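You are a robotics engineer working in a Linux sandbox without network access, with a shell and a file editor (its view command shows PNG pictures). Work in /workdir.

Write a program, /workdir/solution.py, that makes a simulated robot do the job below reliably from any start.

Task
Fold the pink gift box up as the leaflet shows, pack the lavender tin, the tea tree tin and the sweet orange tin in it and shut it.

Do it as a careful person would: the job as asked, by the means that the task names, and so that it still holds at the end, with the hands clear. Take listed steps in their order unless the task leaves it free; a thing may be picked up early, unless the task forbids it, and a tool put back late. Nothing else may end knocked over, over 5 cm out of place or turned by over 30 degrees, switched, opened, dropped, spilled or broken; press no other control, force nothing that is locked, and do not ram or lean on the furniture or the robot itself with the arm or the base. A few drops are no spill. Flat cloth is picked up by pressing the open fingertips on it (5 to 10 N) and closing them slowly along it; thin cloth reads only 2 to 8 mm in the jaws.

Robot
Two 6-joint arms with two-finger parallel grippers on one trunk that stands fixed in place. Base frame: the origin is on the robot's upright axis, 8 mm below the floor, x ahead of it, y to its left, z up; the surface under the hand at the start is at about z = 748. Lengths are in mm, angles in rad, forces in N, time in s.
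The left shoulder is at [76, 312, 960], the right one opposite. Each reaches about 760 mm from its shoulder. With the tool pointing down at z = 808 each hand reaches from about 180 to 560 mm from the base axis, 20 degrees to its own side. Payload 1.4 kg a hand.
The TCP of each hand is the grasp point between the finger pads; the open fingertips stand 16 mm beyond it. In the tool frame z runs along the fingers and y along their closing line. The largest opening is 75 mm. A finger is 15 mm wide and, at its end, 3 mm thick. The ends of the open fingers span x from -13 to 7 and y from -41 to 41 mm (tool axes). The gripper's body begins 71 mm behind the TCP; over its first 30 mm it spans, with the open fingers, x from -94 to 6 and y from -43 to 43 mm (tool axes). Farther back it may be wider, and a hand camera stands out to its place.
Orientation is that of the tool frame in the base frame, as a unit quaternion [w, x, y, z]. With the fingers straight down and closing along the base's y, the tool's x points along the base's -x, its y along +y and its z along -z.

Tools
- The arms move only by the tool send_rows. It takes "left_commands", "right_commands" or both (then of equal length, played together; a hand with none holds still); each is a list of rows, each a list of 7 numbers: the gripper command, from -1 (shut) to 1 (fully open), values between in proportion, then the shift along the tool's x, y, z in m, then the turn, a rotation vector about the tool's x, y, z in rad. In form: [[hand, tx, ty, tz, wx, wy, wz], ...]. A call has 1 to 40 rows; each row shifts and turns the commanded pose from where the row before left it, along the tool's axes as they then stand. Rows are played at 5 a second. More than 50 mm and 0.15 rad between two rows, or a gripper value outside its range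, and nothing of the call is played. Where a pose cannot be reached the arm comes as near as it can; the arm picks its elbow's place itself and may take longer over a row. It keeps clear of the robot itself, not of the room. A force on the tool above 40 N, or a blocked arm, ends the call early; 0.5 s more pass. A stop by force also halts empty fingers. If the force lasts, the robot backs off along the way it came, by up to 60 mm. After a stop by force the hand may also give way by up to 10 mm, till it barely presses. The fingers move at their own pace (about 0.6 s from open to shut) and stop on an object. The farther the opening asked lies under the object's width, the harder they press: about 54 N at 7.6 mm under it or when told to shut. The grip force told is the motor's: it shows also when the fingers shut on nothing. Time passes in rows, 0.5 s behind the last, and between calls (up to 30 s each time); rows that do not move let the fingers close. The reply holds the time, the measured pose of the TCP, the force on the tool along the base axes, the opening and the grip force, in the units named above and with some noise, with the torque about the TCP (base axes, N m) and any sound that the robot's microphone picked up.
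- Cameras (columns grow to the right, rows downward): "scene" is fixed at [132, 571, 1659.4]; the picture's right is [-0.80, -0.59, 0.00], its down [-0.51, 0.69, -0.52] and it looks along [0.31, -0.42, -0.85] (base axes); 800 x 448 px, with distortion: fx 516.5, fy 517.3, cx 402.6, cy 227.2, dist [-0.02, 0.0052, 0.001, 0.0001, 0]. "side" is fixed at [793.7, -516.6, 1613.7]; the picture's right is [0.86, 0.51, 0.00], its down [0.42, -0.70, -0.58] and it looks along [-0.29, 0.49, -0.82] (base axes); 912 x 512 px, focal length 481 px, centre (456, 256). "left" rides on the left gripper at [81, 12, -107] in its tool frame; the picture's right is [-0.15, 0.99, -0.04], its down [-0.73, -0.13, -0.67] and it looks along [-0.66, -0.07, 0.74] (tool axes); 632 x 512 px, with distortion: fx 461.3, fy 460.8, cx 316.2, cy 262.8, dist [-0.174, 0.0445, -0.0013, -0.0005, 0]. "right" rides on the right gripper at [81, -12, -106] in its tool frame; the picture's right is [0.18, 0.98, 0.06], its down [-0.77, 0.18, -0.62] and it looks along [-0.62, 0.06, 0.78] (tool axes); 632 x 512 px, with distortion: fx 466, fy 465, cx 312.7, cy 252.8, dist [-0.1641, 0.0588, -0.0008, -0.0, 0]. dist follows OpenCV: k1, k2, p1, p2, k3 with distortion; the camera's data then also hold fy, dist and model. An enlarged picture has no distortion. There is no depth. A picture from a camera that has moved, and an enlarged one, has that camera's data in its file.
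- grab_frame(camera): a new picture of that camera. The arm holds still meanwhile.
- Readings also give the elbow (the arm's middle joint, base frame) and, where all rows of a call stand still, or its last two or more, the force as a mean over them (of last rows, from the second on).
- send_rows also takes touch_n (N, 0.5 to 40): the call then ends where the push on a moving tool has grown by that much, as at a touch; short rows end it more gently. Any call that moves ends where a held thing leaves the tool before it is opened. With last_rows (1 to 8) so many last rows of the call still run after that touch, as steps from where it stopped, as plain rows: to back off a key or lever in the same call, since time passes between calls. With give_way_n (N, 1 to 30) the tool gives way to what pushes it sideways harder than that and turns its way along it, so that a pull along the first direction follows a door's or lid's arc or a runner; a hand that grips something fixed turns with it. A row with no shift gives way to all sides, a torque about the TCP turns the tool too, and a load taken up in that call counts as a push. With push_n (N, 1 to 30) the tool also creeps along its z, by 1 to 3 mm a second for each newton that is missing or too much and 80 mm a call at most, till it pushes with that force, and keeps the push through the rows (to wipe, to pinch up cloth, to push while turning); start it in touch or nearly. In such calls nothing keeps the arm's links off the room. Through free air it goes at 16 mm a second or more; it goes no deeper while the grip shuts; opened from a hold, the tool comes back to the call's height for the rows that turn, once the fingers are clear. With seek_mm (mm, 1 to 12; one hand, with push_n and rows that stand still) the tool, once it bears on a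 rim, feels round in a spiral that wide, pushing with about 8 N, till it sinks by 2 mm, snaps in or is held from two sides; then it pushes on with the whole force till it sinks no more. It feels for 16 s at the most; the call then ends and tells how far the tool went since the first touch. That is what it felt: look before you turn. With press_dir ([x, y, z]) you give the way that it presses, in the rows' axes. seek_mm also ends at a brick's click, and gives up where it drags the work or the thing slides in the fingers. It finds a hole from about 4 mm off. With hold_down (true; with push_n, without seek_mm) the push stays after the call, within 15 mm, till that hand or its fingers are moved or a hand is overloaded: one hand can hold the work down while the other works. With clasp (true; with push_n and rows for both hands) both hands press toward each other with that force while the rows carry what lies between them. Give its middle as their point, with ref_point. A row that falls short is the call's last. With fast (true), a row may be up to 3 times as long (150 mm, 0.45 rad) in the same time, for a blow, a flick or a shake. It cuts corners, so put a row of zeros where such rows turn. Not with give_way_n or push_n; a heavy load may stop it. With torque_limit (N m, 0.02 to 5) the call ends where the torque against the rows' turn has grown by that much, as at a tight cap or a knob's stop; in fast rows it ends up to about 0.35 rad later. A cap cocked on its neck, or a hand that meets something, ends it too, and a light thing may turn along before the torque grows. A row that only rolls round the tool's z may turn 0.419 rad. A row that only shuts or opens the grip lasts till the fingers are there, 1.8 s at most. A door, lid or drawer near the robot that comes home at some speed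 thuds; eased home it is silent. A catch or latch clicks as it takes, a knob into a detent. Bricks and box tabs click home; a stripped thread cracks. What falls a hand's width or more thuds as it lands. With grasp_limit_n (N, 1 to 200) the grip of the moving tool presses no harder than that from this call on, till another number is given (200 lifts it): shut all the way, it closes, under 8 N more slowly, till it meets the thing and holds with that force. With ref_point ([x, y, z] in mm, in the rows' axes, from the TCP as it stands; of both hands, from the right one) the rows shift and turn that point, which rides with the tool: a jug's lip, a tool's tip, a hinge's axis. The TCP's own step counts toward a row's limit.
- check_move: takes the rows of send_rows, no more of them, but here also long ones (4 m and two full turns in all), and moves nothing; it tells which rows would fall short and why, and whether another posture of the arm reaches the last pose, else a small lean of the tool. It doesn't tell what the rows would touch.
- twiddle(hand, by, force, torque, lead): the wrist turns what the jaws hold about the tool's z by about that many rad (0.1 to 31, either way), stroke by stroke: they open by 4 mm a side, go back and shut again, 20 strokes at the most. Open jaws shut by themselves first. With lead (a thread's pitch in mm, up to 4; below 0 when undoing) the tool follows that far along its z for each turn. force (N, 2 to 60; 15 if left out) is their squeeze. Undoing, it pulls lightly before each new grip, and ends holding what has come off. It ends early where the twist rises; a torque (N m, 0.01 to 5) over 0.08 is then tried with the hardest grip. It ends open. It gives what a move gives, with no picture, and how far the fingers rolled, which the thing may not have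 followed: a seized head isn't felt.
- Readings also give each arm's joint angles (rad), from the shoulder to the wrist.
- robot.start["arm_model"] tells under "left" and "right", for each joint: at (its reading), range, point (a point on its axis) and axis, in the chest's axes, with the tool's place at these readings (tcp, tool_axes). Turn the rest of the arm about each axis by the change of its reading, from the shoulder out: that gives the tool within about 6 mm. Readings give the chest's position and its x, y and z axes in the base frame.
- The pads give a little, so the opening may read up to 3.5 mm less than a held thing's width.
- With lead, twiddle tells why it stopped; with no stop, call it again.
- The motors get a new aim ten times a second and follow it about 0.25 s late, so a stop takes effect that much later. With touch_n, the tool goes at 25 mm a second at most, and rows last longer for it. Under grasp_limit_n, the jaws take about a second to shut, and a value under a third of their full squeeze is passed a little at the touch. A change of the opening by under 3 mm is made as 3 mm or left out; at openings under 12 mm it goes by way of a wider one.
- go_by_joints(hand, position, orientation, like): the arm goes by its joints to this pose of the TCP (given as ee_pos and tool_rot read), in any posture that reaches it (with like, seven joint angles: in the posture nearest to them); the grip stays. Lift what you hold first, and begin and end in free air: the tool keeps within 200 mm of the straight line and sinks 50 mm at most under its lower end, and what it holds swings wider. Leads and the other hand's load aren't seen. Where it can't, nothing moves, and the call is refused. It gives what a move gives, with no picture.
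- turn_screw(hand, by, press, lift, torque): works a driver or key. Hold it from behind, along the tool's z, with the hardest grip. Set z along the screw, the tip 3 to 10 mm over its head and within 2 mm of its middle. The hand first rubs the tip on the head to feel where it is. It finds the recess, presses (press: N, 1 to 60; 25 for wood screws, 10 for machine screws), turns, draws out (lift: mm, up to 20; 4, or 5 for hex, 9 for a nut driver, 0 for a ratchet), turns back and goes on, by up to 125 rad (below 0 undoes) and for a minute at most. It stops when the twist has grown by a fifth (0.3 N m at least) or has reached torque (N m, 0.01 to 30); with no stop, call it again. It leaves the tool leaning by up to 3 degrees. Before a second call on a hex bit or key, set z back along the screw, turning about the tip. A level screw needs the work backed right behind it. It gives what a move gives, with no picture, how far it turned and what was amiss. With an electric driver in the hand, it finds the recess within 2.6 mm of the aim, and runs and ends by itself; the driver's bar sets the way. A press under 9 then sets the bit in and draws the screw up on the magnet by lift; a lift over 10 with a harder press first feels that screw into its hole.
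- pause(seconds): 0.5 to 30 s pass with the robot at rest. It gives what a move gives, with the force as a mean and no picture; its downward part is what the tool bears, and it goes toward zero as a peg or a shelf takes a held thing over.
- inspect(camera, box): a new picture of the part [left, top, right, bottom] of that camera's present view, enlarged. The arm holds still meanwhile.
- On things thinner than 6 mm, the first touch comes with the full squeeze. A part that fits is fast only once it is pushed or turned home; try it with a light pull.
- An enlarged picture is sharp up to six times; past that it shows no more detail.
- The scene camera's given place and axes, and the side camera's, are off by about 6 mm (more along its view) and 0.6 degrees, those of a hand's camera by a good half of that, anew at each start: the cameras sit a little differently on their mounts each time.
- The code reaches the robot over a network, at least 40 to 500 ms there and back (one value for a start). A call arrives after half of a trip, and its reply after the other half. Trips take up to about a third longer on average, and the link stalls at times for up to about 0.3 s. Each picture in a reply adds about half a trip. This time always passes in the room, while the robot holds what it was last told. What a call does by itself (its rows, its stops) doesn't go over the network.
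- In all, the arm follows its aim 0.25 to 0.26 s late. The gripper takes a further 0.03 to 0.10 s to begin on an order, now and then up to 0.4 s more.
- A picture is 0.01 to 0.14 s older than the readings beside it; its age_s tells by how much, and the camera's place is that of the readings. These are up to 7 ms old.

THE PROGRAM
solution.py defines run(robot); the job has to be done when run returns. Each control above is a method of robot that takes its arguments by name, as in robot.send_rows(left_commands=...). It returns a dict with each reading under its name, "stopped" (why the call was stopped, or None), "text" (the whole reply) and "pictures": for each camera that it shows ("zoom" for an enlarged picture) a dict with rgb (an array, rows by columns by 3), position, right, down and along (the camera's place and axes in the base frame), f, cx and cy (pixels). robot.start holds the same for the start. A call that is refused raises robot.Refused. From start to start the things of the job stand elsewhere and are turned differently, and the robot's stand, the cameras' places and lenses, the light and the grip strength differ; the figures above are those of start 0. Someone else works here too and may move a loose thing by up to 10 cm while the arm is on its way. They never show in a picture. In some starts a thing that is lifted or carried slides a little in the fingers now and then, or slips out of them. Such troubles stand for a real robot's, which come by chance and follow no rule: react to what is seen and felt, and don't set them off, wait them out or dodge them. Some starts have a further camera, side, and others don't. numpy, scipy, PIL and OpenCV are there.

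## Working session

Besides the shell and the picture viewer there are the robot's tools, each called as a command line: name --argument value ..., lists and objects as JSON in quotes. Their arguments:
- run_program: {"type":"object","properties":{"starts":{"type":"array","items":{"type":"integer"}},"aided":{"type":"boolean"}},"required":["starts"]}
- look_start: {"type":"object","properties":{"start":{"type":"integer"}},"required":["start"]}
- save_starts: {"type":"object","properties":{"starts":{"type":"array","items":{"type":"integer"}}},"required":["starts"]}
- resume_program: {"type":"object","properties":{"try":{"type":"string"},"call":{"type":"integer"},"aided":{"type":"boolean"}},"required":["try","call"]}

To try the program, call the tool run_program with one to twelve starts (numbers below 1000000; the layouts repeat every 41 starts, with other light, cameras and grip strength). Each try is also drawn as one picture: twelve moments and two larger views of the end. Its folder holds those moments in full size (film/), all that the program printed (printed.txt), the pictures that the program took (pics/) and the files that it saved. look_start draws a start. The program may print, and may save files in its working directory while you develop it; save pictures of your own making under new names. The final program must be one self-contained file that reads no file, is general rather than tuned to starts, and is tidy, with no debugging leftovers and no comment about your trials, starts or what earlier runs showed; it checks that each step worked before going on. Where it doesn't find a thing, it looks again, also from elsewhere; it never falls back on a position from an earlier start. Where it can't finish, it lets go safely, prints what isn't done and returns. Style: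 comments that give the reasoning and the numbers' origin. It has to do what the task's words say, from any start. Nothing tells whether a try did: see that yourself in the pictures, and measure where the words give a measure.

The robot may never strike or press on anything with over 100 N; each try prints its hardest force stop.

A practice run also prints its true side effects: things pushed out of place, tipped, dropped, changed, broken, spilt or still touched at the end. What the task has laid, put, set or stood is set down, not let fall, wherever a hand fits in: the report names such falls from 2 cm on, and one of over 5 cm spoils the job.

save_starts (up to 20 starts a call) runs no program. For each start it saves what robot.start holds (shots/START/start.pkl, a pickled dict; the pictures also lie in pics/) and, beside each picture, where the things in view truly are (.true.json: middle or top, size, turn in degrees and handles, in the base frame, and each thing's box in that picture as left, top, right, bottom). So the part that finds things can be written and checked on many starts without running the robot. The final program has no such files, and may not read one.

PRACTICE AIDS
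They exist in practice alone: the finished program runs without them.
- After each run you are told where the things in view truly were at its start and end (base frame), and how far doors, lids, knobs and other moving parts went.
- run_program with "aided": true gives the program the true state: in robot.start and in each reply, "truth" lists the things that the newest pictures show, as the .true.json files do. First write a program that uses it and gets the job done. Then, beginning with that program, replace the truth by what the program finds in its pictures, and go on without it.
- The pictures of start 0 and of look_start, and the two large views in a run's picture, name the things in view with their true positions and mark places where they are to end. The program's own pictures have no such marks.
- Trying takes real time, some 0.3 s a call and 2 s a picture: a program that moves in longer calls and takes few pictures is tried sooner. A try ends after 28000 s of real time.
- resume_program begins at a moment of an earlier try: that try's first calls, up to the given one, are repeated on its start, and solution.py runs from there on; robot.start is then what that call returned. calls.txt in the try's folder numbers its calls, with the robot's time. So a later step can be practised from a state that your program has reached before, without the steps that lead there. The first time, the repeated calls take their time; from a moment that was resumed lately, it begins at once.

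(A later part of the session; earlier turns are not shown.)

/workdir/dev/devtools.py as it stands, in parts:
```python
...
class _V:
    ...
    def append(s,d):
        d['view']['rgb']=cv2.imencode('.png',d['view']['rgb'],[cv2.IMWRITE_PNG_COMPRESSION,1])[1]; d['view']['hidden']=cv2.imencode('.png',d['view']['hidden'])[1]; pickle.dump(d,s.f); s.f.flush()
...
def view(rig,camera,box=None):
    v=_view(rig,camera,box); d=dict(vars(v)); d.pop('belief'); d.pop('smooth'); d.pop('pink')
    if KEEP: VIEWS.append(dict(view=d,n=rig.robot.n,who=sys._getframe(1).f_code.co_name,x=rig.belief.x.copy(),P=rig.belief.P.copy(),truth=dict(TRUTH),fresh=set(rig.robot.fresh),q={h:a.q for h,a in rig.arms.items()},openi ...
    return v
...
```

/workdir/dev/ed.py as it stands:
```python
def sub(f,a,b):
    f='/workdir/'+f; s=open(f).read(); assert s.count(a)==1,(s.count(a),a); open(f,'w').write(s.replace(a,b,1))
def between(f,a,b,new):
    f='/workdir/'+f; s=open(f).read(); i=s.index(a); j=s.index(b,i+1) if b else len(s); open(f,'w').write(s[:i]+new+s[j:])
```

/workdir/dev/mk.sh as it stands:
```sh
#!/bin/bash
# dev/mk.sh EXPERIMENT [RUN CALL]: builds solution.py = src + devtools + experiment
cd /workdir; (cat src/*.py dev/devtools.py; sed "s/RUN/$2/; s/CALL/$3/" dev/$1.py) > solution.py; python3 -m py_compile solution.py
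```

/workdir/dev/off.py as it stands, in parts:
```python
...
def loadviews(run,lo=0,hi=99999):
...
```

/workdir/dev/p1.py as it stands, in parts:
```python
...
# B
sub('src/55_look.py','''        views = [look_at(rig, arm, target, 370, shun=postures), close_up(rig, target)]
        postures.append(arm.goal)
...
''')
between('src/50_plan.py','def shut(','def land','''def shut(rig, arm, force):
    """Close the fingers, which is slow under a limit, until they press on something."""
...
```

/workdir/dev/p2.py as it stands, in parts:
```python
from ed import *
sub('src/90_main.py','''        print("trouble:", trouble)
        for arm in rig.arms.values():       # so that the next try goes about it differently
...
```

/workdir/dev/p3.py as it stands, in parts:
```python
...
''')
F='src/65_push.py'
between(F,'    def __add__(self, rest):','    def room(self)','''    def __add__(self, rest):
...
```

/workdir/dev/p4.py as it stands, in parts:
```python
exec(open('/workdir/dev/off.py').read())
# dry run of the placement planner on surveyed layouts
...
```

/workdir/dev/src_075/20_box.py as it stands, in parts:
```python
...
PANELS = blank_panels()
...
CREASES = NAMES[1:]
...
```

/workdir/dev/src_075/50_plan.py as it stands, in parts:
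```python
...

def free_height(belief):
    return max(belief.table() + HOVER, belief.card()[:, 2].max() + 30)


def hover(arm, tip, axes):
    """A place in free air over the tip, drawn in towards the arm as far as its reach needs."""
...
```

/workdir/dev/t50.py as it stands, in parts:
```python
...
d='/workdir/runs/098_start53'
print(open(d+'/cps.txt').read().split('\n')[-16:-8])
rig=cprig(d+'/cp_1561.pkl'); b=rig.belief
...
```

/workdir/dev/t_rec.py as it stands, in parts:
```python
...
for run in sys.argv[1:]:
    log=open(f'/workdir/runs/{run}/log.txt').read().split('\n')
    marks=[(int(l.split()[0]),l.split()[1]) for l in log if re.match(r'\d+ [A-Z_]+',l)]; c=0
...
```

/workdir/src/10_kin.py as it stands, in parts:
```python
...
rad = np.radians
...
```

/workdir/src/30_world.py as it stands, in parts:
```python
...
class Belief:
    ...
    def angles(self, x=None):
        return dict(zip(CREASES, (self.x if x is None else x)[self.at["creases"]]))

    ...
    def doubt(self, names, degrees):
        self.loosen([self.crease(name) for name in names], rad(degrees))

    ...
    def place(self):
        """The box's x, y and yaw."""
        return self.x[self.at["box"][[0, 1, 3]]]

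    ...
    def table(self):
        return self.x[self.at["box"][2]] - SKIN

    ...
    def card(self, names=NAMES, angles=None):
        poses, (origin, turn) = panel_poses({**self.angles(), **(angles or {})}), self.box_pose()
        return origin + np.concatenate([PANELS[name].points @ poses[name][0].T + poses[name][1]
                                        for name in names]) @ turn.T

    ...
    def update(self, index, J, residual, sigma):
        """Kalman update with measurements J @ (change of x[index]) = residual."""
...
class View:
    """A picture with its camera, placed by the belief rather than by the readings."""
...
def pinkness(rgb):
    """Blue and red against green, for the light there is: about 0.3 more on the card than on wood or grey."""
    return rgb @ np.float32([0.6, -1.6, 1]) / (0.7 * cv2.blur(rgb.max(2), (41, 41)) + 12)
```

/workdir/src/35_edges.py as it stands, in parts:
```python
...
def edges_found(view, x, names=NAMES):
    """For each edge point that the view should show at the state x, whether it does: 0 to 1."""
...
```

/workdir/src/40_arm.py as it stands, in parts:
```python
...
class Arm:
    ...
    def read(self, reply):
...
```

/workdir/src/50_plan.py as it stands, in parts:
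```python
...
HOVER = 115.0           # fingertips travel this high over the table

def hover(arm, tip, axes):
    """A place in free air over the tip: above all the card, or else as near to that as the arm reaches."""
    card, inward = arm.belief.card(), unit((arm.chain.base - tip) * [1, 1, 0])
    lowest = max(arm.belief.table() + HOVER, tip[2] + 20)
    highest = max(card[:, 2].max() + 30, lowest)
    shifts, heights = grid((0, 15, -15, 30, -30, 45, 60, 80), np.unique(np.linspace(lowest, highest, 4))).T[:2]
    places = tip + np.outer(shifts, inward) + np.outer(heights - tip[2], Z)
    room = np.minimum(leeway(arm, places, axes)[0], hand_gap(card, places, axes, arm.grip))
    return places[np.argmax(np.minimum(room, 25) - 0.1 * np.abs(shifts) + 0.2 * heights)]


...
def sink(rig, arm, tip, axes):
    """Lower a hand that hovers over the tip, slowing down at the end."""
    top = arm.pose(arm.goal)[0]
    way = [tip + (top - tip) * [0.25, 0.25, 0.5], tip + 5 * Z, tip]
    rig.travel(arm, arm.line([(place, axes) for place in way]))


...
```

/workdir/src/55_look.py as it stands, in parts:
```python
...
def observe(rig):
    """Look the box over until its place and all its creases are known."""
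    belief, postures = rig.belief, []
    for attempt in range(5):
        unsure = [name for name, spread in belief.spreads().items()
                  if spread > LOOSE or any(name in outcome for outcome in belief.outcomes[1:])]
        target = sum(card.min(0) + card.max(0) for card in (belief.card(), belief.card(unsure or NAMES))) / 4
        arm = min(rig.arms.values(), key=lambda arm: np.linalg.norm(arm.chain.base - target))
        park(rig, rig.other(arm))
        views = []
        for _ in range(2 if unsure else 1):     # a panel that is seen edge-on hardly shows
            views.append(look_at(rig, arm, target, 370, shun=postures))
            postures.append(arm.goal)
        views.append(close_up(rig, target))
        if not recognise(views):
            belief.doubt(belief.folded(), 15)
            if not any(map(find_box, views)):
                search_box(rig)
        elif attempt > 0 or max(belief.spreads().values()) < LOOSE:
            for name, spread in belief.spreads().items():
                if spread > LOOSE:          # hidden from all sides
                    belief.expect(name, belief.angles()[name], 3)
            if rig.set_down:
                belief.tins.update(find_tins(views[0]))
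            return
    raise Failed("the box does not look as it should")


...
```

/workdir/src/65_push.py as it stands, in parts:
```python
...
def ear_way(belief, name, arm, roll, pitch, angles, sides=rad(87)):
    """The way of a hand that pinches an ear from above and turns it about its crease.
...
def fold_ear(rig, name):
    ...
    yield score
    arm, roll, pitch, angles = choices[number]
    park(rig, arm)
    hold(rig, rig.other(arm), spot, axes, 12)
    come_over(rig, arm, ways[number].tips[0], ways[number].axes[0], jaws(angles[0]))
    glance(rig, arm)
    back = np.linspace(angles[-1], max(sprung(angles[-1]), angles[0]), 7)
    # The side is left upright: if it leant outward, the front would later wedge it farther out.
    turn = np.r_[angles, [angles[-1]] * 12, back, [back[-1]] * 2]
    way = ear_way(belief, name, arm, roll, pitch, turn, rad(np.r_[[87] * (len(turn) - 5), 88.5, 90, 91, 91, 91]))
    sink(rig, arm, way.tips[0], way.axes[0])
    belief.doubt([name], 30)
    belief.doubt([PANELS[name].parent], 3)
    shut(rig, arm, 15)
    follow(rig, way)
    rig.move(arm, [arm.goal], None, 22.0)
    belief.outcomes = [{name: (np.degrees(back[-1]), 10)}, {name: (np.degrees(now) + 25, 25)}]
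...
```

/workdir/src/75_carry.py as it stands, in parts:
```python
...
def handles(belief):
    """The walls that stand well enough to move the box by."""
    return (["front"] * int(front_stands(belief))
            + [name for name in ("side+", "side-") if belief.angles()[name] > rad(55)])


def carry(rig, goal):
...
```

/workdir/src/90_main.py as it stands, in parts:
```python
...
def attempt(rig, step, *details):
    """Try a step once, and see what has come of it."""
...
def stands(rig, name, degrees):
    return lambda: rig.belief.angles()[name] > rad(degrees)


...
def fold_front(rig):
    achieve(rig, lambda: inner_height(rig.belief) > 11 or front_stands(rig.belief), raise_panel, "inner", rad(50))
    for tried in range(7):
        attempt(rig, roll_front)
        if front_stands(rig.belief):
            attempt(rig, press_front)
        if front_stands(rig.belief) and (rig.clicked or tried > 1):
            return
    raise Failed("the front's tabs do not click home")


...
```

```bash
cd /workdir && cat > dev/p99.py <<'E'
from ed import *
f='src/50_plan.py'
sub(f,'''def hover(arm''','''def free_height(belief):
    return max(belief.table() + HOVER, belief.card()[:, 2].max() + 30)


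def hover(arm''')
sub(f,"max(card[:, 2].max() + 30, lowest)","max(free_height(arm.belief), lowest)")
E
cd dev && python3 p99.py; cd ..; sed -n '/^def fit_folds/,$p' src/35_edges.py
```

```text
def fit_folds(views):
    """Correct the belief where some creases are too uncertain for their edges to be simply matched.

    Those are searched one by one, from the floor outward. Returns the share of edges found.
    """
    belief = views[0].belief
    expected, spread = belief.angles(), belief.spreads()
    loose = [name for name in CREASES if spread[name] > LOOSE]

    def firm(skipped):
        return [name for name in NAMES if not any(name in carried(other) for other in skipped)]

    for view in views:
        fit_box(view, firm(loose))
    x, sure = belief.x.copy(), {}
    for turn, name in enumerate(loose * 2):
        angles = expected[name] + np.arange(-3 * spread[name], 3 * spread[name], rad(2))
        angles = angles[(angles < rad(172)) & (angles > rad(-80 if "ear" in name else -4))]
        scores = -((angles - expected[name]) / spread[name]) ** 2 / 2
        for number, x[belief.crease(name)] in enumerate(angles):
            scores[number] += evidence(views, x, firm(loose[turn + 1:]))
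        best = x[belief.crease(name)] = angles[scores.argmax()]
        sure[name] = np.abs(angles[scores > scores.max() - 4] - best).max() < rad(12)
    for name in loose:
        belief.reset(belief.crease(name), x[belief.crease(name)], rad(4) if sure[name] else spread[name])
    names = firm([name for name in loose if not sure[name]])
    for view in views if loose else ():
        fit_box(view, names)
    found = np.concatenate([edges_found(view, belief.x, names) for view in views])
    return found.sum() / (len(found) + 10)


def likeness(view):
    """How well the belief explains a view: nearly all its edges should show, and all its card be pink."""
    pixels = view.pixels(view.belief.card())
    pink = sample(cv2.dilate(view.pink, np.ones((5, 5))), pixels[None])[0, view.shows(pixels)]
    stray = np.sum(pink < np.median(pink) - 0.15) if len(pink) else 0
    return np.sum(edges_found(view, view.belief.x) - 0.75) - stray


def recognise(views):
    """Fit each outcome that the last step may have had and keep the best, if that shows well enough."""
    belief, fits = views[0].belief, []
    before = belief.snapshot()
    for number, outcome in enumerate(belief.outcomes or [{}]):
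        for name, (angle, spread) in outcome.items():
            belief.expect(name, rad(angle), spread)
        if fit_folds(views) > FOUND:
            fits.append((sum(map(likeness, views)) + 10 * (number == 0), belief.snapshot()))
        belief.restore(before)
    if fits:
        D("evidence", [round(fit[0]) for fit in fits])  # DEV
        belief.restore(max(fits, key=lambda fit: fit[0])[1])
        belief.outcomes = []
    return bool(fits)
```

```bash
cd /workdir && sed -n '1,/^def fit_folds/p' src/35_edges.py | grep -n "^def \|^class \|^[A-Z_]* =" ; sed -n '/^def edges_found/,/^def /p' src/35_edges.py; cat dev/off.py | head -60
```

```text
3:class Sketch:
42:def normals_of(pixels, outside, along):
48:def best_match(A, offsets, finest, tries, rng):
72:def align(view, index, outline, contrast, noise, least):
115:def fall(image, grid):
123:def fit_fingers(view, opening):
141:def fit_box(view, names=NAMES):
157:def edges_found(view, x, names=NAMES):
167:def evidence(views, x, names=NAMES):
172:LOOSE = rad(4.5)
173:FOUND = 0.6             # the box is where it is believed to be if this share of its edges shows
176:def fit_folds(views):
def edges_found(view, x, names=NAMES):
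    """For each edge point that the view should show at the state x, whether it does: 0 to 1."""
    sketch = Sketch(view, x)
    lines = sketch.lines[:, sketch.seen(names) & view.shows(sketch.lines[0])]
    if not lines.size:
        return np.zeros(0)
    pink = sample(view.pink, lines[0, :, None] + normals_of(*lines)[:, None] * np.arange(-3, 4)[:, None])
    return np.clip((pink[:, :3] - pink[:, 4:]).max(1) / 0.08 - 0.5, 0, 1)


def evidence(views, x, names=NAMES):
import sys,glob; sys.path.insert(0,'/workdir/dev')
import util,pickle,time
from PIL import Image
exec(''.join(open(f).read() for f in sorted(glob.glob('/workdir/src/*.py'))))
np.set_printoptions(precision=2,suppress=True,linewidth=200)
class Fake:
    Refused=Exception
    def __init__(s,n): s.start=util.start(n)
def offrig(n,box=True):
    rig=Rig(Fake(n))
    if box:
        t=util.truth(n)['pink gift box']; rig.belief.reset(rig.belief.at['box'],np.r_[t['centre'],rad(t['yaw'])],[.4,.4,.4,.006])
    return rig
def cprig(path):
    st=pickle.load(open(path,'rb')); f=Fake(0); f.start=st['start']; rig=Rig(f)
    vars(rig.belief).update(st['belief']); vars(rig).update(st['rig']); rig.truth=st['truth']
    if st.get('clutter'):
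        c=rig.belief.clutter=Clutter.__new__(Clutter); vars(c).update(st['clutter']); c.belief=rig.belief
    for h,a in rig.arms.items(): vars(a).update(st['arms'][h])
    return rig
def loadviews(run,lo=0,hi=99999):
    p=f'/workdir/runs/{run}/'; start=pickle.load(open(p+'start.pkl','rb')); f=open(p+'views.pkl','rb'); vs=[]; out=[]
    while True:
        try: d=pickle.load(f)
        except EOFError: break
        if lo<=d['n']<=hi:
            for k in('rgb','hidden'): d['view'][k]=cv2.imdecode(d['view'][k],-1)
            vs.append(d)
    for d in vs:
        b=Belief(start); b.x,b.P=d['x'].copy(),d['P'].copy(); v=View.__new__(View); vars(v).update(d['view']); v.belief=b
        v.smooth=cv2.GaussianBlur(v.rgb.astype(np.float32),(0,0),0.8); v.d=d; out.append(v); v.pink=pinkness(v.smooth)
        if not hasattr(v,'hidden'): v.hidden=cv2.dilate(cv2.erode(((v.smooth.max(2)<70)&(np.ptp(v.smooth,axis=2)<20)).astype(np.uint8),np.ones((9,9))),np.ones((19,19)))
    return out
def truesync(v):
    b=v.belief; b.reset(b.at['box'][[0,1,3]],v.d['tbox'][[0,1,3]],[.4,.4,.003])
    for k in CREASES:
        if k in v.d['truth']: b.reset(b.crease(k),rad(v.d['truth'][k]['now']),0)
def P(*a): pass
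D=P
def drawm(view):
    I=view.rgb.copy()
    for u,w in zip(*getattr(view,'matched',([],[]))): cv2.circle(I,(int(round(u[0])),int(round(u[1]))),1,(0,255,0) if w>.4 else (0,0,255),-1)
    return I
def sheet(ims,c=3,w=520,out='/workdir/pics/w.png'):
    ims=[Image.fromarray(i) for i in ims]; ims=[i.resize((w,int(w*i.height/i.width)),Image.LANCZOS) for i in ims]; h=max(i.height for i in ims)
    W=Image.new('RGB',(c*w,h*((len(ims)+c-1)//c)))
    for k,i in enumerate(ims): W.paste(i,(k%c*w,k//c*h))
    W.save(out)
def remask(v):
    if v.q is None: return v
    black=np.zeros(v.hidden.shape,np.uint8)
    for side in (1,-1):
        outline = np.r_[FINGER_OUTLINE + v.d['opening'][v.camera] / 2 * Y, [[7, 0, -60], [7, 0, -110], [7, 65, -110]]]
        cv2.fillPoly(black, [np.int32(v.pixels(outline * [1, side, 1], v.mount(v.belief.x)))], 1)
    v.geo=black; v.hidden=v.hidden|cv2.dilate(cv2.erode(black,np.ones((9,9))),np.ones((19,19))); return v
def drawall(v):
    I=v.rgb.copy(); sk=Sketch(v,v.belief.x); m=sk.seen(NAMES)&v.shows(sk.lines[0]); f=edges_found(v,v.belief.x)
    for u,w in zip(sk.lines[0][m],f): cv2.circle(I,(int(round(u[0])),int(round(u[1]))),1,(0,255,0) if w>.4 else (0,0,255),-1)
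    return I
```

```bash
cd /workdir/dev && cat > t51.py <<'E'
from off import *
import re,multiprocessing as mp
def job(run):
    d='/workdir/runs/'+run; out=[]
    cps={int(l.split()[0]) for l in open(d+'/cps.txt')}
    obs=[(int(m[1])-int(m[2]),int(m[1])) for l in open(d+'/log.txt') for m in [re.match(r'\s+(\d+) \d+s obs\[(\d+)\]',l)] if m]
    V=loadviews(run,60,1700)
    for a,b_ in obs:
        if b_+1 not in cps or b_>1700: continue
        st=pickle.load(open(f'{d}/cp_{b_+1}.pkl','rb')); x=st['belief']['x']
        vs=[v for v in V if a<v.d['n']<=b_][-3:]
        if not vs: continue
        for v in vs: v.belief.x=x.copy()
        A=vs[0].belief.angles()
        for k in CREASES:
            f=np.concatenate([edges_found(v,x,[k]) for v in vs])
            chain=[k]; 
            while PANELS[chain[-1]].parent!='floor': chain.append(PANELS[chain[-1]].parent)
            err=max(abs(np.degrees(A[c])-st['truth'][c]['now']) for c in chain if c!='top')
            out.append((run,b_,k,len(f),f.sum(),err))
    return out
with mp.Pool(4) as p: R=sum(p.map(job,['098_start10','098_start3','098_start9','098_start17','098_start41','098_start6','098_start19','098_start48']),[])
pickle.dump(R,open('/tmp/t51.pkl','wb'))
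for r in R:
    if r[3]>=15 and r[4]/r[3]<0.6 and r[5]<8: print('false',r[0][9:],r[1],r[2],r[3],round(r[4]/r[3],2),round(r[5]))
print([ (r[0][9:],r[1],r[2],r[3],round(r[4]/max(r[3],1),2),round(r[5])) for r in R if r[5]>15 and r[2]!='top' and (r[0][9:]=='10' or r[1]<900)])
print(len(R))
E
timeout 550 python3 t51.py | cut -c1-3000 | tail -40
```

```text
(no output)
```

```bash
cd /workdir/dev && nproc; free -g | head -2; sed -i 's/mp.Pool(4)/mp.Pool(1,maxtasksperchild=1)/; s/V=loadviews(run,60,1700)/V=(v for v in iterviews(run,60,1700)); nxt=next(V)/; s/vs=\[v for v in V if a<v.d\[.n.\]<=b_\]\[-3:\]/vs=[]\n        while nxt is not None and nxt.d["n"]<=b_:\n            if nxt.d["n"]>a: vs=vs[-2:]+[nxt]\n            nxt=next(V,None)/' t51.py && python3 - <<'E'
s=open('/workdir/dev/off.py').read()
i=s.index('def loadviews'); j=s.index('def truesync')
s=s[:i]+'''def iterviews(run,lo=0,hi=99999):
    p=f'/workdir/runs/{run}/'; start=pickle.load(open(p+'start.pkl','rb')); f=open(p+'views.pkl','rb')
    while True:
        try: d=pickle.load(f)
        except EOFError: break
        if d['n']>hi: break
        if lo<=d['n']:
            for k in('rgb','hidden'): d['view'][k]=cv2.imdecode(d['view'][k],-1)
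            b=Belief(start); b.x,b.P=d['x'].copy(),d['P'].copy(); v=View.__new__(View); vars(v).update(d['view']); v.belief=b
            v.smooth=cv2.GaussianBlur(v.rgb.astype(np.float32),(0,0),0.8); v.d=d; v.pink=pinkness(v.smooth); yield v
def loadviews(run,lo=0,hi=99999): return list(iterviews(run,lo,hi))
'''+s[j:]
open('/workdir/dev/off.py','w').write(s)
E
time timeout 550 python3 t51.py | cut -c1-3000 | tail -40
```

```text
2
               total        used        free      shared  buff/cache   available
Mem:               3           0           3           0           0           3
false 10 824 lid 57 0.56 0
false 10 824 front ear+ 16 0.02 0
false 10 824 front ear- 20 0.01 0
false 10 873 lid 31 0.58 0
false 10 1025 lid 45 0.45 0
false 10 1123 lid 67 0.48 2
false 10 1169 lid 69 0.48 1
false 10 1269 lid 46 0.46 0
false 10 1324 lid 69 0.51 1
false 10 1366 lid 46 0.48 1
false 3 696 front ear- 20 0.0 1
false 9 857 front 24 0.32 1
false 9 895 front ear- 28 0.55 1
[('10', 1123, 'flap', 112, np.float32(0.23), 39), ('10', 1169, 'flap', 109, np.float32(0.41), 33), ('10', 1223, 'flap', 47, np.float32(1.0), 17), ('3', 107, 'side-', 80, np.float32(0.98), 21), ('3', 107, 'front ear-', 59, np.float32(0.95), 21), ('3', 107, 'back ear-', 53, np.float64(1.0), 21), ('9', 857, 'inner', 179, np.float64(0.97), 30), ('9', 857, 'side+', 80, np.float32(0.12), 42), ('9', 857, 'side-', 85, np.float32(0.08), 36), ('9', 857, 'front ear+', 0, np.float64(0.0), 42), ('9', 857, 'front ear-', 8, np.float64(0.75), 36), ('9', 857, 'back ear+', 75, np.float32(0.2), 42), ('9', 857, 'back ear-', 73, np.float32(0.25), 36), ('9', 895, 'inner', 114, np.float64(0.87), 21), ('17', 821, 'side+', 86, np.float32(0.19), 43), ('17', 821, 'side-', 98, np.float32(0.19), 47), ('17', 821, 'front ear+', 69, np.float32(0.64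), 43), ('17', 821, 'front ear-', 86, np.float64(0.58), 47), ('17', 821, 'back ear+', 88, np.float32(0.32), 43), ('17', 821, 'back ear-', 56, np.float64(0.23), 47), ('19', 645, 'inner', 141, np.float32(1.0), 16)]
2716
real	0m41.843s
user	0m39.263s
sys	0m0.729s
```

```bash
cd /workdir && cat src/75_carry.py; cat dev/rolls.py; cd dev; python3 rolls.py 09 | cut -c1-150
```

```text
def carry_way(hand, goal):
    """The way of a hand that holds a standing wall by its top and slides the box to (x, y, yaw)."""
    belief = hand.arm.belief
    angle, origin = belief.angles()[hand.name], belief.box_pose()[0]
    angle = np.pi / 2 if angle > rad(80) else angle         # the pads set it upright
    middle = (INNER_Y - TOP_Y) / 2 if hand.name == "front" else 0.0
    tip, axes = hand.pose(30 * np.exp(1j * angle) - middle, angle - np.pi / 2)
    shift, turn = np.r_[goal[:2] - origin[:2], 0], wrap(goal[2] - belief.x[belief.at["box"][3]])
    shares = np.linspace(0, 1, 5 + int((np.linalg.norm(shift) + 200 * abs(turn)) / 8))
    poses = [(origin + share * shift + about(2, share * turn) @ (tip - origin), about(2, share * turn) @ axes)
             for share in shares ** 2 * (3 - 2 * shares)]
    return Way(hand.arm, poses, np.zeros(3), 12 * (1 + axes[2, 2]), 30.0)


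def handles(belief):
    """The walls that stand well enough to move the box by."""
    return (["front"] * int(front_stands(belief))
            + [name for name in ("side+", "side-") if belief.angles()[name] > rad(55)])


def carry(rig, goal):
    belief = rig.belief
    hands = [Straddle(*choice) for choice in itertools.product(
        rig.arms.values(), handles(belief), (-20, 20), (1, -1), rad([-30, -15, 0, 15, 30]))]

    def score(hand):
        way, held = carry_way(hand, goal), carried("front") if hand.name == "front" else [hand.name]
        card = belief.card([name for name in NAMES if name not in held])
        return (worth(min(way.room()[0].min(), 2 * hand_gap(card, way.tips[0], way.axes[0], way.opening)))
                - way.price + 2 * len(held))

    scores = [score(hand) for hand in hands]
    yield max(scores)
    hand = hands[np.argmax(scores)]
    arm, way = hand.arm, carry_way(hand, goal)
    park(rig, rig.other(arm))
    come_over(rig, arm, way.tips[0], way.axes[0], way.opening)
    glance(rig, arm)
    way = carry_way(hand, goal)
    sink(rig, arm, way.tips[0], way.axes[0])
    shut(rig, arm, 18)
    belief.doubt([hand.name], 2)
    if hand.name == "front" and not rig.clicked:
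        belief.outcomes = [{}, SPRUNG]
    rig.move(arm, arm.joints(way.tips + 2 * Z, way.axes)[0])
    belief.put(goal)
    belief.nudged(6.0)
    rig.move(arm, [arm.goal], None, way.opening)
    rise(rig, arm)


def drag(rig, goal):
    """Slide the flat blank, without turning it, by a fingertip on its centre of mass."""
    belief = rig.belief
    shift = np.r_[(goal - belief.place())[:2], 0]
    spots = belief.on_panel("floor", [0, 45, SKIN]) + np.linspace(0, 1, 20)[:, None] * shift
    ways = [Way(arm, [(spot + standing(axes), axes) for spot in spots], 2 * unit(shift) - 6 * Z, 12 * (1 + axes[2, 2]))
            for arm in rig.arms.values() for axes in ORIENTATIONS[::5]]
    scores = [worth(way.room()[0].min()) - way.price for way in ways]
    yield max(scores)
    way = ways[np.argmax(scores)]
    park(rig, rig.other(way.arm))
    hold(rig, way.arm, [0, 45, SKIN], way.axes[0], 6)
    rig.move(way.arm, way.arm.joints(way.tips, way.axes)[0], way.forces)
    belief.put(goal)
    belief.nudged(20.0)
    let_go(rig, way.arm)


# ---------------------------------------------------------------------------
# Where to work on the box. Each step is a generator: it plans, yields a score for the room
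# that its plan has, and acts only when it is run on.
# ---------------------------------------------------------------------------

HOME = np.array([385, -135, rad(178)])      # here both arms reach most of the blank
GOOD = 14.0                                 # a score beyond this is not worth moving the box for


def apart(places, place):
    """A distance between places (x, y, yaw) of the box."""
    step = places - place
    return np.linalg.norm([step[..., 0], 0.5 * step[..., 1], 200 * wrap(step[..., 2])], axis=0)


def open_places(belief):
    """Places that the box can be slid to in a straight line, where it lies well on the table."""
    here, clutter, origin = belief.place(), belief.clutter, belief.box_pose()[0]
    yaws = here[2] + (wrap(HOME[2] + rad(np.arange(-56, 41, 4)) - here[2]) if handles(belief) else np.zeros(1))
    places = np.array(list(itertools.product(range(335, 490, 10), range(-345, 130, 15), yaws)))

    def moved(points, places):
        return points @ about(2, -places[:, 2]) + np.c_[places[:, :2], np.full(len(places), origin[2])][:, None]

    def support(places):
        feet = grid((-90, 90), (-WALL_Y, WALL_Y if "back" in belief.folded() else 170))
        return (moved(feet, places) @ clutter.inward).min(1) - clutter.edge

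    def gap(places):
        return clutter.gap(moved(belief.in_box(belief.card()[::3]), places)).min(1)

    places = places[support(places) > min(5, support(here[None])[0])]
    for share, least in ((1, 12), (0.7, 3), (0.4, 3)):
        places = places[gap(here + share * (places - here)) >= min(least, gap(here[None])[0] + 12 * share - 7)]
    return places


def best_place(rig, step):
    """Climb from the open place nearest home to one where the step has room; None: stay."""
    belief = rig.belief
    here, everywhere = belief.place(), open_places(belief)

    def merit(place):
        before = belief.snapshot()
        belief.put(place)
        score = next(step())
        belief.restore(before)
        return min(score, GOOD) - apart(place, HOME) / 20

    staying = merit(here) + (2.5 if handles(belief) else GOOD + apart(here, HOME) / 20)
    best, centre = -np.inf, HOME
    for count, spacing in ((25, 30), (120, 11)):        # finely only while no place will do
        places = everywhere
        for _ in range(count):
            places = places[GOOD - apart(places, HOME) / 20 > max(best, staying) + 0.5]
            if not len(places) or spacing < 30 and max(best, staying) > -20:
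                break
            place = places[np.argmin(apart(places, centre) + 0.2 * apart(places, HOME))]
            value = merit(place)
            if value > best:
                best, centre = value, place
            places = places[apart(places, place) > min(max(0.3 * (GOOD - value), 14), spacing)]
    return centre if best > staying else None


def perform(plan):
    if next(plan) < -60:
        raise Failed("the hands have no room for that")
    next(plan, None)


def make_room(rig, step):
    """Move the box to where the step goes best, in stages if no one hand reaches all the way."""
    belief, goal = rig.belief, None if next(step()) > GOOD - 3 else best_place(rig, step)
    move = carry if handles(belief) else drag
    for _ in range(3):
        here = belief.place()
        if goal is None or apart(here, goal) < 12:
            return
        stages = [here + share * (goal - here) * [1, 1, move is carry] for share in (1, 0.7, 0.4)]
        perform(move(rig, max(stages, key=lambda stage: min(next(move(rig, stage)), 3))))
        observe(rig)
import re,sys,glob
for d in sorted(sum((glob.glob(f'/workdir/runs/{a}*') for a in sys.argv[1:]),[])):
    st={}; out=[]; mx={}; on=False
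    for l in open(d+'/detail.txt'):
        if 'obs[' in l:
            if on and out[-1].count('|'): out[-1]+=f" => {st.get('front')},{st.get('top')},{st.get('inner')}"; on=False
            continue
        for k,v in re.findall(r' (s\+|s-|fe\+|fe-|be\+|be-|top|inner|front)=(-?\d+)',l): st[k]=int(v)
        if 'FOLD_EAR' in l and not mx: mx=dict(st)
        if 'ROLL_FRONT' in l: on=True; seen=set(); out.append(f"{l.split()[0]} s {mx.get('s+')},{mx.get('s-')}>{st.get('s+')},{st.get('s-')} i{st.get('inner')}")
        m=re.match(r'\d+ follow . \S+?,(\S+) err \S+ F \S+?,(\S+?),(\S+)',l)
        if on and m and m[3] in('-6.5','-12','-18','-13') and m[3] not in seen:
            seen.add(m[3]); out[-1]+=f" |{m[3][1:]}: {m[1]} t{st.get('top')} i{st.get('inner')} e{st.get('fe+')},{st.get('fe-')}"
    print(d[-7:].lstrip('_star'),*out[:3],sep='\n ' if len(out)>1 else ' ')
4
4
4
4
0
1
 531 s 88,88>86,86 i17
 584 s 88,88>90,90 i41
12
 545 s 92,94>87,83 i26
 596 s 92,94>89,89 i99
 653 s 92,94>89,89 i94
13 552 s 92,90>87,87 i19
14 558 s 92,85>88,87 i20
17
18
 499 s 89,92>87,85 i22
 584 s 89,92>90,90 i90
 669 s 89,92>90,89 i90
5
 482 s 91,88>88,87 i13
 539 s 91,88>90,90 i99
 616 s 91,88>90,90 i88
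10 517 s 92,92>87,86 i24
11
 548 s 88,90>88,87 i14
 601 s 88,90>89,90 i43
 652 s 88,90>89,90 i52
15 476 s 92,88>87,87 i28
16 528 s 91,86>87,86 i23
17
 666 s 95,91>84,86 i26
 677 s 95,91>84,86 i26
 688 s 95,91>84,86 i26
41
46
 460 s 89,88>88,87 i18
 513 s 89,88>90,90 i64
 586 s 89,88>90,90 i88
53
59
 601 s 86,83>87,86 i10
 654 s 86,83>88,86 i62
 705 s 86,83>88,86 i62
6 538 s 95,93>87,88 i24
7
 483 s 93,88>87,85 i27
 536 s 93,88>88,88 i70
 608 s 93,88>88,88 i71
8 580 s 90,94>87,85 i25
7 484 s None,None>87,85 i27 |6.5: -65,58 t12 i40 e90,91 |12: -60,56 t23 i48 e111,101 |18: -54,51 t50 i47 e112,101 |13: -55,29 t97 i55 e90,90 => 90,80,
7 484 s None,None>87,85 i27 |6.5: -64,58 t12 i41 e90,91 |12: -60,56 t23 i48 e111,100 |18: -54,52 t49 i47 e112,101 |13: -54,27 t97 i57 e90,90 => 90,80,
10 627 s 94,89>88,86 i20 |6.5: -61,60 t16 i36 e91,91 |12: -55,53 t44 i41 e98,95 |18: -53,50 t59 i41 e100,96 |13: -54,31 t98 i47 e91,92 => 90,80,99
17
 714 s 94,90>84,87 i24 |6.5: -71,54 t8 i25 e96,97 |12: -69,55 t8 i25 e107,108 |18: -55,53 t12 i25 e154,153 |13: -47,46 t8 i24 e158,157 => 81,6,5
 822 s 94,90>38,37 i5 |18: -39,40 t6 i-5 e144,144 |12: -61,19 t4 i0 e139,139 => 81,6,5
19 646 s 87,88>87,87 i1 |6.5: -59,60 t37 i7 e90,91 |12: -53,55 t54 i11 e91,93 |18: -51,51 t71 i11 e91,94 |13: -52,40 t99 i16 e90,92 => 90,78,101
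2 632 s 92,90>87,86 i18 |6.5: -65,59 t19 i27 e93,92 |12: -59,56 t45 i32 e115,100 |18: -58,55 t52 i32 e117,100 |13: -55,53 t58 i34 e110,100 => 90,75,10
3 603 s 89,88>86,87 i23 |6.5: -64,60 t12 i36 e90,90 |12: -59,56 t26 i44 e95,95 |18: -53,38 t89 i50 e91,91 |13: -56,25 t97 i58 e90,90 => 90,81,98
4 581 s 89,94>87,87 i20 |6.5: -60,60 t14 i32 e90,90 |12: -53,54 t33 i42 e90,90 |18: -52,51 t43 i42 e91,91 |13: -51,48 t51 i42 e92,91 => 90,81,98
41 659 s 89,84>87,86 i1 |6.5: -58,63 t32 i7 e90,93 |12: -53,57 t49 i12 e91,96 |18: -51,56 t55 i12 e97,97 |13: -50,55 t57 i10 e99,97 => 90,80,99
42 687 s 89,87>86,87 i1 |6.5: -62,60 t32 i7 e92,92 |12: -54,53 t60 i10 e99,98 |18: -53,51 t67 i12 e100,99 |13: -54,40 t99 i15 e94,94 => 90,80,99
48 592 s 92,87>87,86 i22 |6.5: -64,59 t17 i34 e90,91 |12: -57,55 t42 i39 e103,101 |18: -54,52 t60 i38 e104,101 |13: -53,30 t98 i53 e92,92 => 90,78,101
53
 543 s 88,92>87,87 i10 |6.5: -61,62 t17 i20 e90,91 |12: -54,56 t35 i28 e91,92 |18: -51,54 t44 i28 e93,92 |13: -50,53 t48 i24 e92,93 => 52,45,13
 653 s 88,92>89,88 i13 |13: -84,10 t39 i13 e87,85 => 52,18,7
 733 s 88,92>89,88 i7 |18: -54,34 t98 i43 e90,90 |12: -57,33 t97 i45 e90,90 => 90,80,99
6 578 s 90,86>87,88 i11 |6.5: -59,61 t23 i23 e90,92 |12: -52,54 t43 i28 e103,95 |18: -51,55 t43 i28 e105,96 |13: -50,54 t46 i24 e102,96 => 90,81,98
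9
 746 s 90,88>85,86 i21 |6.5: -67,59 t16 i31 e94,96 |12: -61,58 t27 i37 e126,121 |18: -47,52 t39 i36 e154,154 |13: -43,46 t45 i32 e157,157 => 79,29,23
 938 s 90,88>48,48 i21 |18: -32,41 t34 i24 e148,148 |12: -36,40 t39 i23 e149,149 => 78,29,22
 1030 s 90,88>46,46 i22 |18: -33,39 t37 i25 e150,150 |12: -38,40 t41 i24 e149,149 => 79,29,23
```

```bash
cd /workdir && cat > dev/p99.py <<'E'
from ed import *
f='src/65_push.py'
between(f,"    turn = np.r_[angles, [angles[-1]] * 12","    sink(rig, arm, way.tips[0]",'''    turn = np.r_[angles, [angles[-1]] * 12, back]
    sides = np.interp(np.arange(len(turn)) - len(angles), [0, 4], rad([87, 89.7]))
    way = ear_way(belief, name, arm, roll, pitch, turn, sides)
''')
f='src/75_carry.py'
sub(f,"def carry(rig, goal):","def carry(rig, goal, walls=()):")
sub(f,"rig.arms.values(), handles(belief), (-20, 20)","rig.arms.values(), walls or handles(belief), (-20, 20)")
sub(f,'''def drag(rig, goal):''','''def right_wall(rig, name):
    return carry(rig, rig.belief.place(), [name])


def drag(rig, goal):''')
f='src/90_main.py'
sub(f,'''    for tried in range(7):
        attempt(rig, roll_front)''','''    for tried in range(7):
        for name in ("side+", "side-"):
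            if not stands(rig, name, 87)():
                attempt(rig, right_wall, name)
        attempt(rig, roll_front)''')
f='src/35_edges.py'
sub(f,'''def recognise(views):''','''def misplaced(views):
    """The panels that are well in view but do not show where they are believed to be."""
    found = {name: np.concatenate([edges_found(view, view.belief.x, [name]) for view in views]) for name in CREASES}
    return [name for name in CREASES if len(found[name]) > 40 and found[name].mean() < 0.4]


def recognise(views):''')
f='src/55_look.py'
sub(f,'''        elif attempt > 0 or max(''','''        elif attempt < 2 and misplaced(views):
            belief.doubt(misplaced(views), 20)
        elif attempt > 0 or max(''')
E
cd dev && python3 p99.py; cd ..; dev/mk.sh full; cat dev/full.py; cat dev/sum.sh; df -h /workdir | tail -1
```

```text
#!/bin/bash
# dev/sum.sh RUNDIR [from-call] [to-call]: compact log
awk -v a=${2:-0} -v b=${3:-99999} '/^[0-9]/{on=($1>=a && $1<=b)} on' /workdir/runs/$1/log.txt | grep -v "^##\|^END" | sed 's/ obs\[/[/; s/\] at /] /; s/ score / #/; s/ (the readings are.*//; s/; the commanded pose.*//; s/stopped in row/row/; s/.attempt., .perform., .perform., .spy.,//' | awk '/^[0-9]/{printf "\n%s", $0; next} {sub(/^ *[0-9]+ [0-9]+s/,""); sub(/ e\([^)]*\)/,""); gsub(/  +/," "); printf " %s", substr($0,1,150)}'; echo
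/dev/vda        252G   14G   68G  17% /
```

run_program --starts '[2,53,9,17,10,7,5,18,14,52,54,49]' --aided true

```text
start 2: the program ran to its end; ended at 2345 s after 1483 calls; force stops 0; side effects: none; picture: runs/099_start2/film.png
truly, at the start (base frame, mm): pink gift box middle [484.0, -207.0, 747.0], turned 144.0 degrees; lavender tin middle [386.0, 86.0, 759.0], turned 57.0 degrees; pink gift box inside top [483.0, -208.0, 748.0], turned 144.0 degrees; tea tree tin middle [460.0, 128.0, 759.0], turned -132.0 degrees; sweet orange tin middle [509.0, 187.0, 759.0], turned -95.0 degrees; pink gift box right back ear middle [337.0, -204.0, 747.0], turned to 0.0 degrees (shut 90.0, open 0.0); pink gift box right side middle [387.0, -135.0, 747.0], turned to 0.0 degrees (shut 90.0, open 0.0); pink gift box right lid wing middle [296.0, -278.0, 747.0], turned to 0.0 degrees (shut 90.0, open 0.0); pink gift box right front ear middle [439.0, -65.0, 747.0], turned to -0.0 degrees (shut 90.0, open 0.0); pink gift box back wall middle [434.0, -276.0, 747.0], turned to -0.0 degrees (shut 90.0, open 0.0); pink gift box lid middle [386.0, -341.0, 747.0], turned to -0.0 degrees (shut 90.0, open 0.0); pink gift box front wall middle [535.0, -138.0, 747.0], turned to -0.0 degrees (shut 90.0, open 0.0); pink gift box lid flap middle [341.0, -402.0, 747.0], turned to 0.0 degrees (shut 90.0, open 0.0); pink gift box wall top middle [551.0, -115.0, 747.0], turned to -0.0 degrees (shut 90.0, open 0.0); pink gift box inner wall middle [567.0, -94.0, 747.0], turned to -0.0 degrees (shut 90.0, open 0.0); tin tray middle [441.0, 146.0, 751.0], turned 125.0 degrees
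truly, at the end (base frame, mm): pink gift box middle [381.0, -134.0, 747.0], turned 174.0 degrees; lavender tin middle [386.0, 86.0, 759.0], turned 57.0 degrees; pink gift box inside top [381.0, -135.0, 748.0], turned 174.0 degrees; tea tree tin middle [460.0, 128.0, 759.0], turned -132.0 degrees; sweet orange tin middle [509.0, 187.0, 759.0], turned -95.0 degrees; pink gift box lid flap middle [357.0, -352.0, 803.0], turned to 72.6 degrees (shut 90.0, open 0.0); pink gift box right lid wing middle [272.0, -285.0, 788.0], turned to 88.8 degrees (shut 90.0, open 0.0); pink gift box lid middle [363.0, -296.0, 771.0], turned to -0.4 degrees (shut 90.0, open 0.0); pink gift box left lid wing middle [455.0, -305.0, 788.0], turned to 90.1 degrees (shut 90.0, open 0.0); pink gift box right back ear middle [305.0, -186.0, 771.0], turned to 86.5 degrees (shut 90.0, open 0.0); pink gift box back wall middle [372.0, -218.0, 752.0], turned to 13.4 degrees (shut 90.0, open 0.0); pink gift box left back ear middle [444.0, -201.0, 771.0], turned to 86.3 degrees (shut 90.0, open 0.0); pink gift box right side middle [284.0, -123.0, 771.0], turned to 89.0 degrees (shut 90.0, open 0.0); pink gift box left side middle [477.0, -144.0, 771.0], turned to 88.5 degrees (shut 90.0, open 0.0); pink gift box inner wall middle [388.0, -66.0, 795.0], turned to 64.1 degrees (shut 90.0, open 0.0); tin tray middle [441.0, 146.0, 751.0], turned 125.0 degrees
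truly, parts that move: pink gift box right back ear turns from 90 (shut) to 0 (open) degrees: 0 at the start, -62 to 147.1 on the way, 86.5 at the end; pink gift box right side turns from 90 (shut) to 0 (open) degrees: 0 at the start, 0 to 158.3 on the way, 89 at the end; pink gift box right lid wing turns from 90 (shut) to 0 (open) degrees: 0 at the start, 0 to 153.5 on the way, 88.8 at the end; pink gift box right front ear turns from 90 (shut) to 0 (open) degrees: -0 at the start, -61.7 to 147.6 on the way, 87.4 at the end; pink gift box back wall turns from 90 (shut) to 0 (open) degrees: -0 at the start, -2.3 to 30.8 on the way, 13.4 at the end; pink gift box lid turns from 90 (shut) to 0 (open) degrees: -0 at the start, -0.4 to 6.3 on the way, -0.4 at the end; pink gift box front wall turns from 90 (shut) to 0 (open) degrees: -0 at the start, -1.9 to 91.5 on the way, 49.8 at the end; pink gift box lid flap turns from 90 (shut) to 0 (open) degrees: 0 at the start, 0 to 126.1 on the way, 72.6 at the end
Backing off: right hand would fall short: row 5, 6, 7, 8 (row 5: the arm would meet the robot's body; short by 6.0 mm and 0.052 rad; no clear posture reaches the last pose from here; it does with the tool turned by [0.157, 0.035, 0.209] rad about the base axes)
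Backing off: right hand would fall short: row 3 (row 3: the arm would meet the robot's body; short by 4.0 mm and 0.017 rad; no clear posture reaches the last pose from here; it does with the tool turned by [-0.175, 0.192, 0.052] rad about the base axes)
Backing off: right hand would fall short: row 3 (row 3: the arm would meet the robot's body; short by 5.0 mm and 0.017 rad; no clear posture reaches the last pose from here; it does with the tool turned by [-0.192, 0.175, 0.035] rad about the base axes)
Backing off: the hands have no room for that
Backing off: the hands have no room for that
Backing off: the hands have no room for that
Backing off: the hands have no room for that
Backing off: 4 tries did not do it
Backing off: the hands have no room for that
Backing off: the hands have no room for that
Backing off: the hands have no room for that
Backing off: the hands have no room for that
Backing off: 4 tries did not do it

start 53: the program ran to its end; ended at 2704 s after 1754 calls; force stops 0; side effects: none; picture: runs/099_start53/film.png
truly, at the start (base frame, mm): pink gift box middle [459.0, -233.0, 751.0], turned 139.0 degrees; lavender tin middle [624.0, 131.0, 763.0], turned -148.0 degrees; pink gift box inside top [458.0, -234.0, 753.0], turned 139.0 degrees; tea tree tin middle [581.0, 211.0, 763.0], turned -50.0 degrees; sweet orange tin middle [628.0, 29.0, 763.0], turned 45.0 degrees; pink gift box right back ear middle [312.0, -219.0, 751.0], turned to 0.0 degrees (shut 90.0, open 0.0); pink gift box right side middle [368.0, -154.0, 751.0], turned to 0.0 degrees (shut 90.0, open 0.0); pink gift box right lid wing middle [266.0, -289.0, 751.0], turned to 0.0 degrees (shut 90.0, open 0.0); pink gift box back wall middle [403.0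, -298.0, 751.0], turned to -0.0 degrees (shut 90.0, open 0.0); pink gift box lid middle [351.0, -359.0, 751.0], turned to -0.0 degrees (shut 90.0, open 0.0); pink gift box right front ear middle [425.0, -88.0, 751.0], turned to -0.0 degrees (shut 90.0, open 0.0); pink gift box front wall middle [515.0, -168.0, 751.0], turned to -0.0 degrees (shut 90.0, open 0.0); pink gift box lid flap middle [301.0, -416.0, 751.0], turned to 0.0 degrees (shut 90.0, open 0.0); pink gift box wall top middle [533.0, -147.0, 751.0], turned to -0.0 degrees (shut 90.0, open 0.0); pink gift box left back ear middle [495.0, -376.0, 751.0], turned to 0.0 degrees (shut 90.0, open 0.0); pink gift box inner wall middle [550.0, -127.0, 751.0], turned to -0.0 degrees (shut 90.0, open 0.0)
truly, at the end (base frame, mm): pink gift box middle [377.0, -151.0, 751.0], turned 174.0 degrees; lavender tin middle [435.0, -159.0, 761.0], turned 106.0 degrees; pink gift box inside top [377.0, -153.0, 753.0], turned 174.0 degrees; tea tree tin middle [320.0, -147.0, 761.0], turned -110.0 degrees; sweet orange tin middle [376.0, -152.0, 761.0], turned 73.0 degrees; pink gift box back wall middle [371.0, -213.0, 775.0], turned to 87.4 degrees (shut 90.0, open 0.0); pink gift box right back ear middle [302.0, -202.0, 775.0], turned to 89.4 degrees (shut 90.0, open 0.0); pink gift box left back ear middle [440.0, -217.0, 775.0], turned to 89.4 degrees (shut 90.0, open 0.0); pink gift box lid middle [376.0, -158.0, 799.0], turned to 93.1 degrees (shut 90.0, open 0.0); pink gift box right lid wing middle [286.0, -146.0, 781.0], turned to 91.7 degrees (shut 90.0, open 0.0); pink gift box right side middle [281.0, -141.0, 775.0], turned to 90.4 degrees (shut 90.0, open 0.0); pink gift box left lid wing middle [469.0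, -166.0, 781.0], turned to 88.3 degrees (shut 90.0, open 0.0); pink gift box left side middle [473.0, -161.0, 775.0], turned to 90.1 degrees (shut 90.0, open 0.0); pink gift box wall top middle [384.0, -93.0, 800.0], turned to 85.6 degrees (shut 90.0, open 0.0); pink gift box lid flap middle [383.0, -101.0, 779.0], turned to 86.6 degrees (shut 90.0, open 0.0); pink gift box inner wall middle [383.0, -97.0, 776.0], turned to 93.5 degrees (shut 90.0, open 0.0)
truly, parts that move: pink gift box right back ear turns from 90 (shut) to 0 (open) degrees: 0 at the start, -47.8 to 146.4 on the way, 89.4 at the end; pink gift box right side turns from 90 (shut) to 0 (open) degrees: 0 at the start, 0 to 153.9 on the way, 90.4 at the end; pink gift box right lid wing turns from 90 (shut) to 0 (open) degrees: 0 at the start, 0 to 157.4 on the way, 91.7 at the end; pink gift box back wall turns from 90 (shut) to 0 (open) degrees: -0 at the start, -0.8 to 90.6 on the way, 87.4 at the end; pink gift box lid turns from 90 (shut) to 0 (open) degrees: -0 at the start, -0.1 to 93.4 on the way, 93.1 at the end; pink gift box right front ear turns from 90 (shut) to 0 (open) degrees: -0 at the start, -47.4 to 138.1 on the way, 89.6 at the end; pink gift box front wall turns from 90 (shut) to 0 (open) degrees: -0 at the start, -3.3 to 90.6 on the way, 89.4 at the end; pink gift box lid flap turns from 90 (shut) to 0 (open) degrees: 0 at the start, 0 to 128 on the way, 86.6 at the end
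Backing off: the left hand has met something
Backing off: stopped in row 6 (left hand): the held thing left the tool; the commanded pose is now the measured one
Backing off: stopped in row 7 (left hand): the held thing left the tool; the commanded pose is now the measured one
Backing off: the sweet orange tin is not where it was
Backing off: the sweet orange tin is not where it was

start 9: the program ran to its end; ended at 2106 s after 1394 calls; force stops 0; side effects: none; picture: runs/099_start9/film.png
truly, at the start (base frame, mm): pink gift box middle [321.0, -173.0, 736.0], turned 148.0 degrees; lavender tin middle [477.0, 78.0, 748.0], turned 115.0 degrees; pink gift box inside top [320.0, -175.0, 737.0], turned 148.0 degrees; tea tree tin middle [333.0, 97.0, 748.0], turned 82.0 degrees; sweet orange tin middle [414.0, 80.0, 748.0], turned 57.0 degrees; pink gift box front wall middle [366.0, -101.0, 736.0], turned to -0.0 degrees (shut 90.0, open 0.0); pink gift box left side middle [423.0, -237.0, 736.0], turned to 0.0 degrees (shut 90.0, open 0.0); pink gift box wall top middle [381.0, -77.0, 736.0], turned to -0.0 degrees (shut 90.0, open 0.0); pink gift box back wall middle [275.0, -246.0, 736.0], turned to -0.0 degrees (shut 90.0, open 0.0); pink gift box left front ear middle [469.0, -163.0, 736.0], turned to -0.0 degrees (shut 90.0, open 0.0); pink gift box inner wall middle [395.0, -55.0, 736.0], turned to -0.0 degrees (shut 90.0, open 0.0); pink gift box left back ear middle [378.0, -309.0, 736.0], turned to 0.0 degrees (shut 90.0, open 0.0); tin tray middle [401.0, 87.0, 740.0], turned -102.0 degrees; pink gift box right side middle [218.0, -110.0, 736.0], turned to 0.0 degrees (shut 90.0, open 0.0); pink gift box right front ear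 middle [265.0, -36.0, 736.0], turned to -0.0 degrees (shut 90.0, open 0.0); pink gift box right back ear middle [173.0, -182.0, 736.0], turned to 0.0 degrees (shut 90.0, open 0.0)
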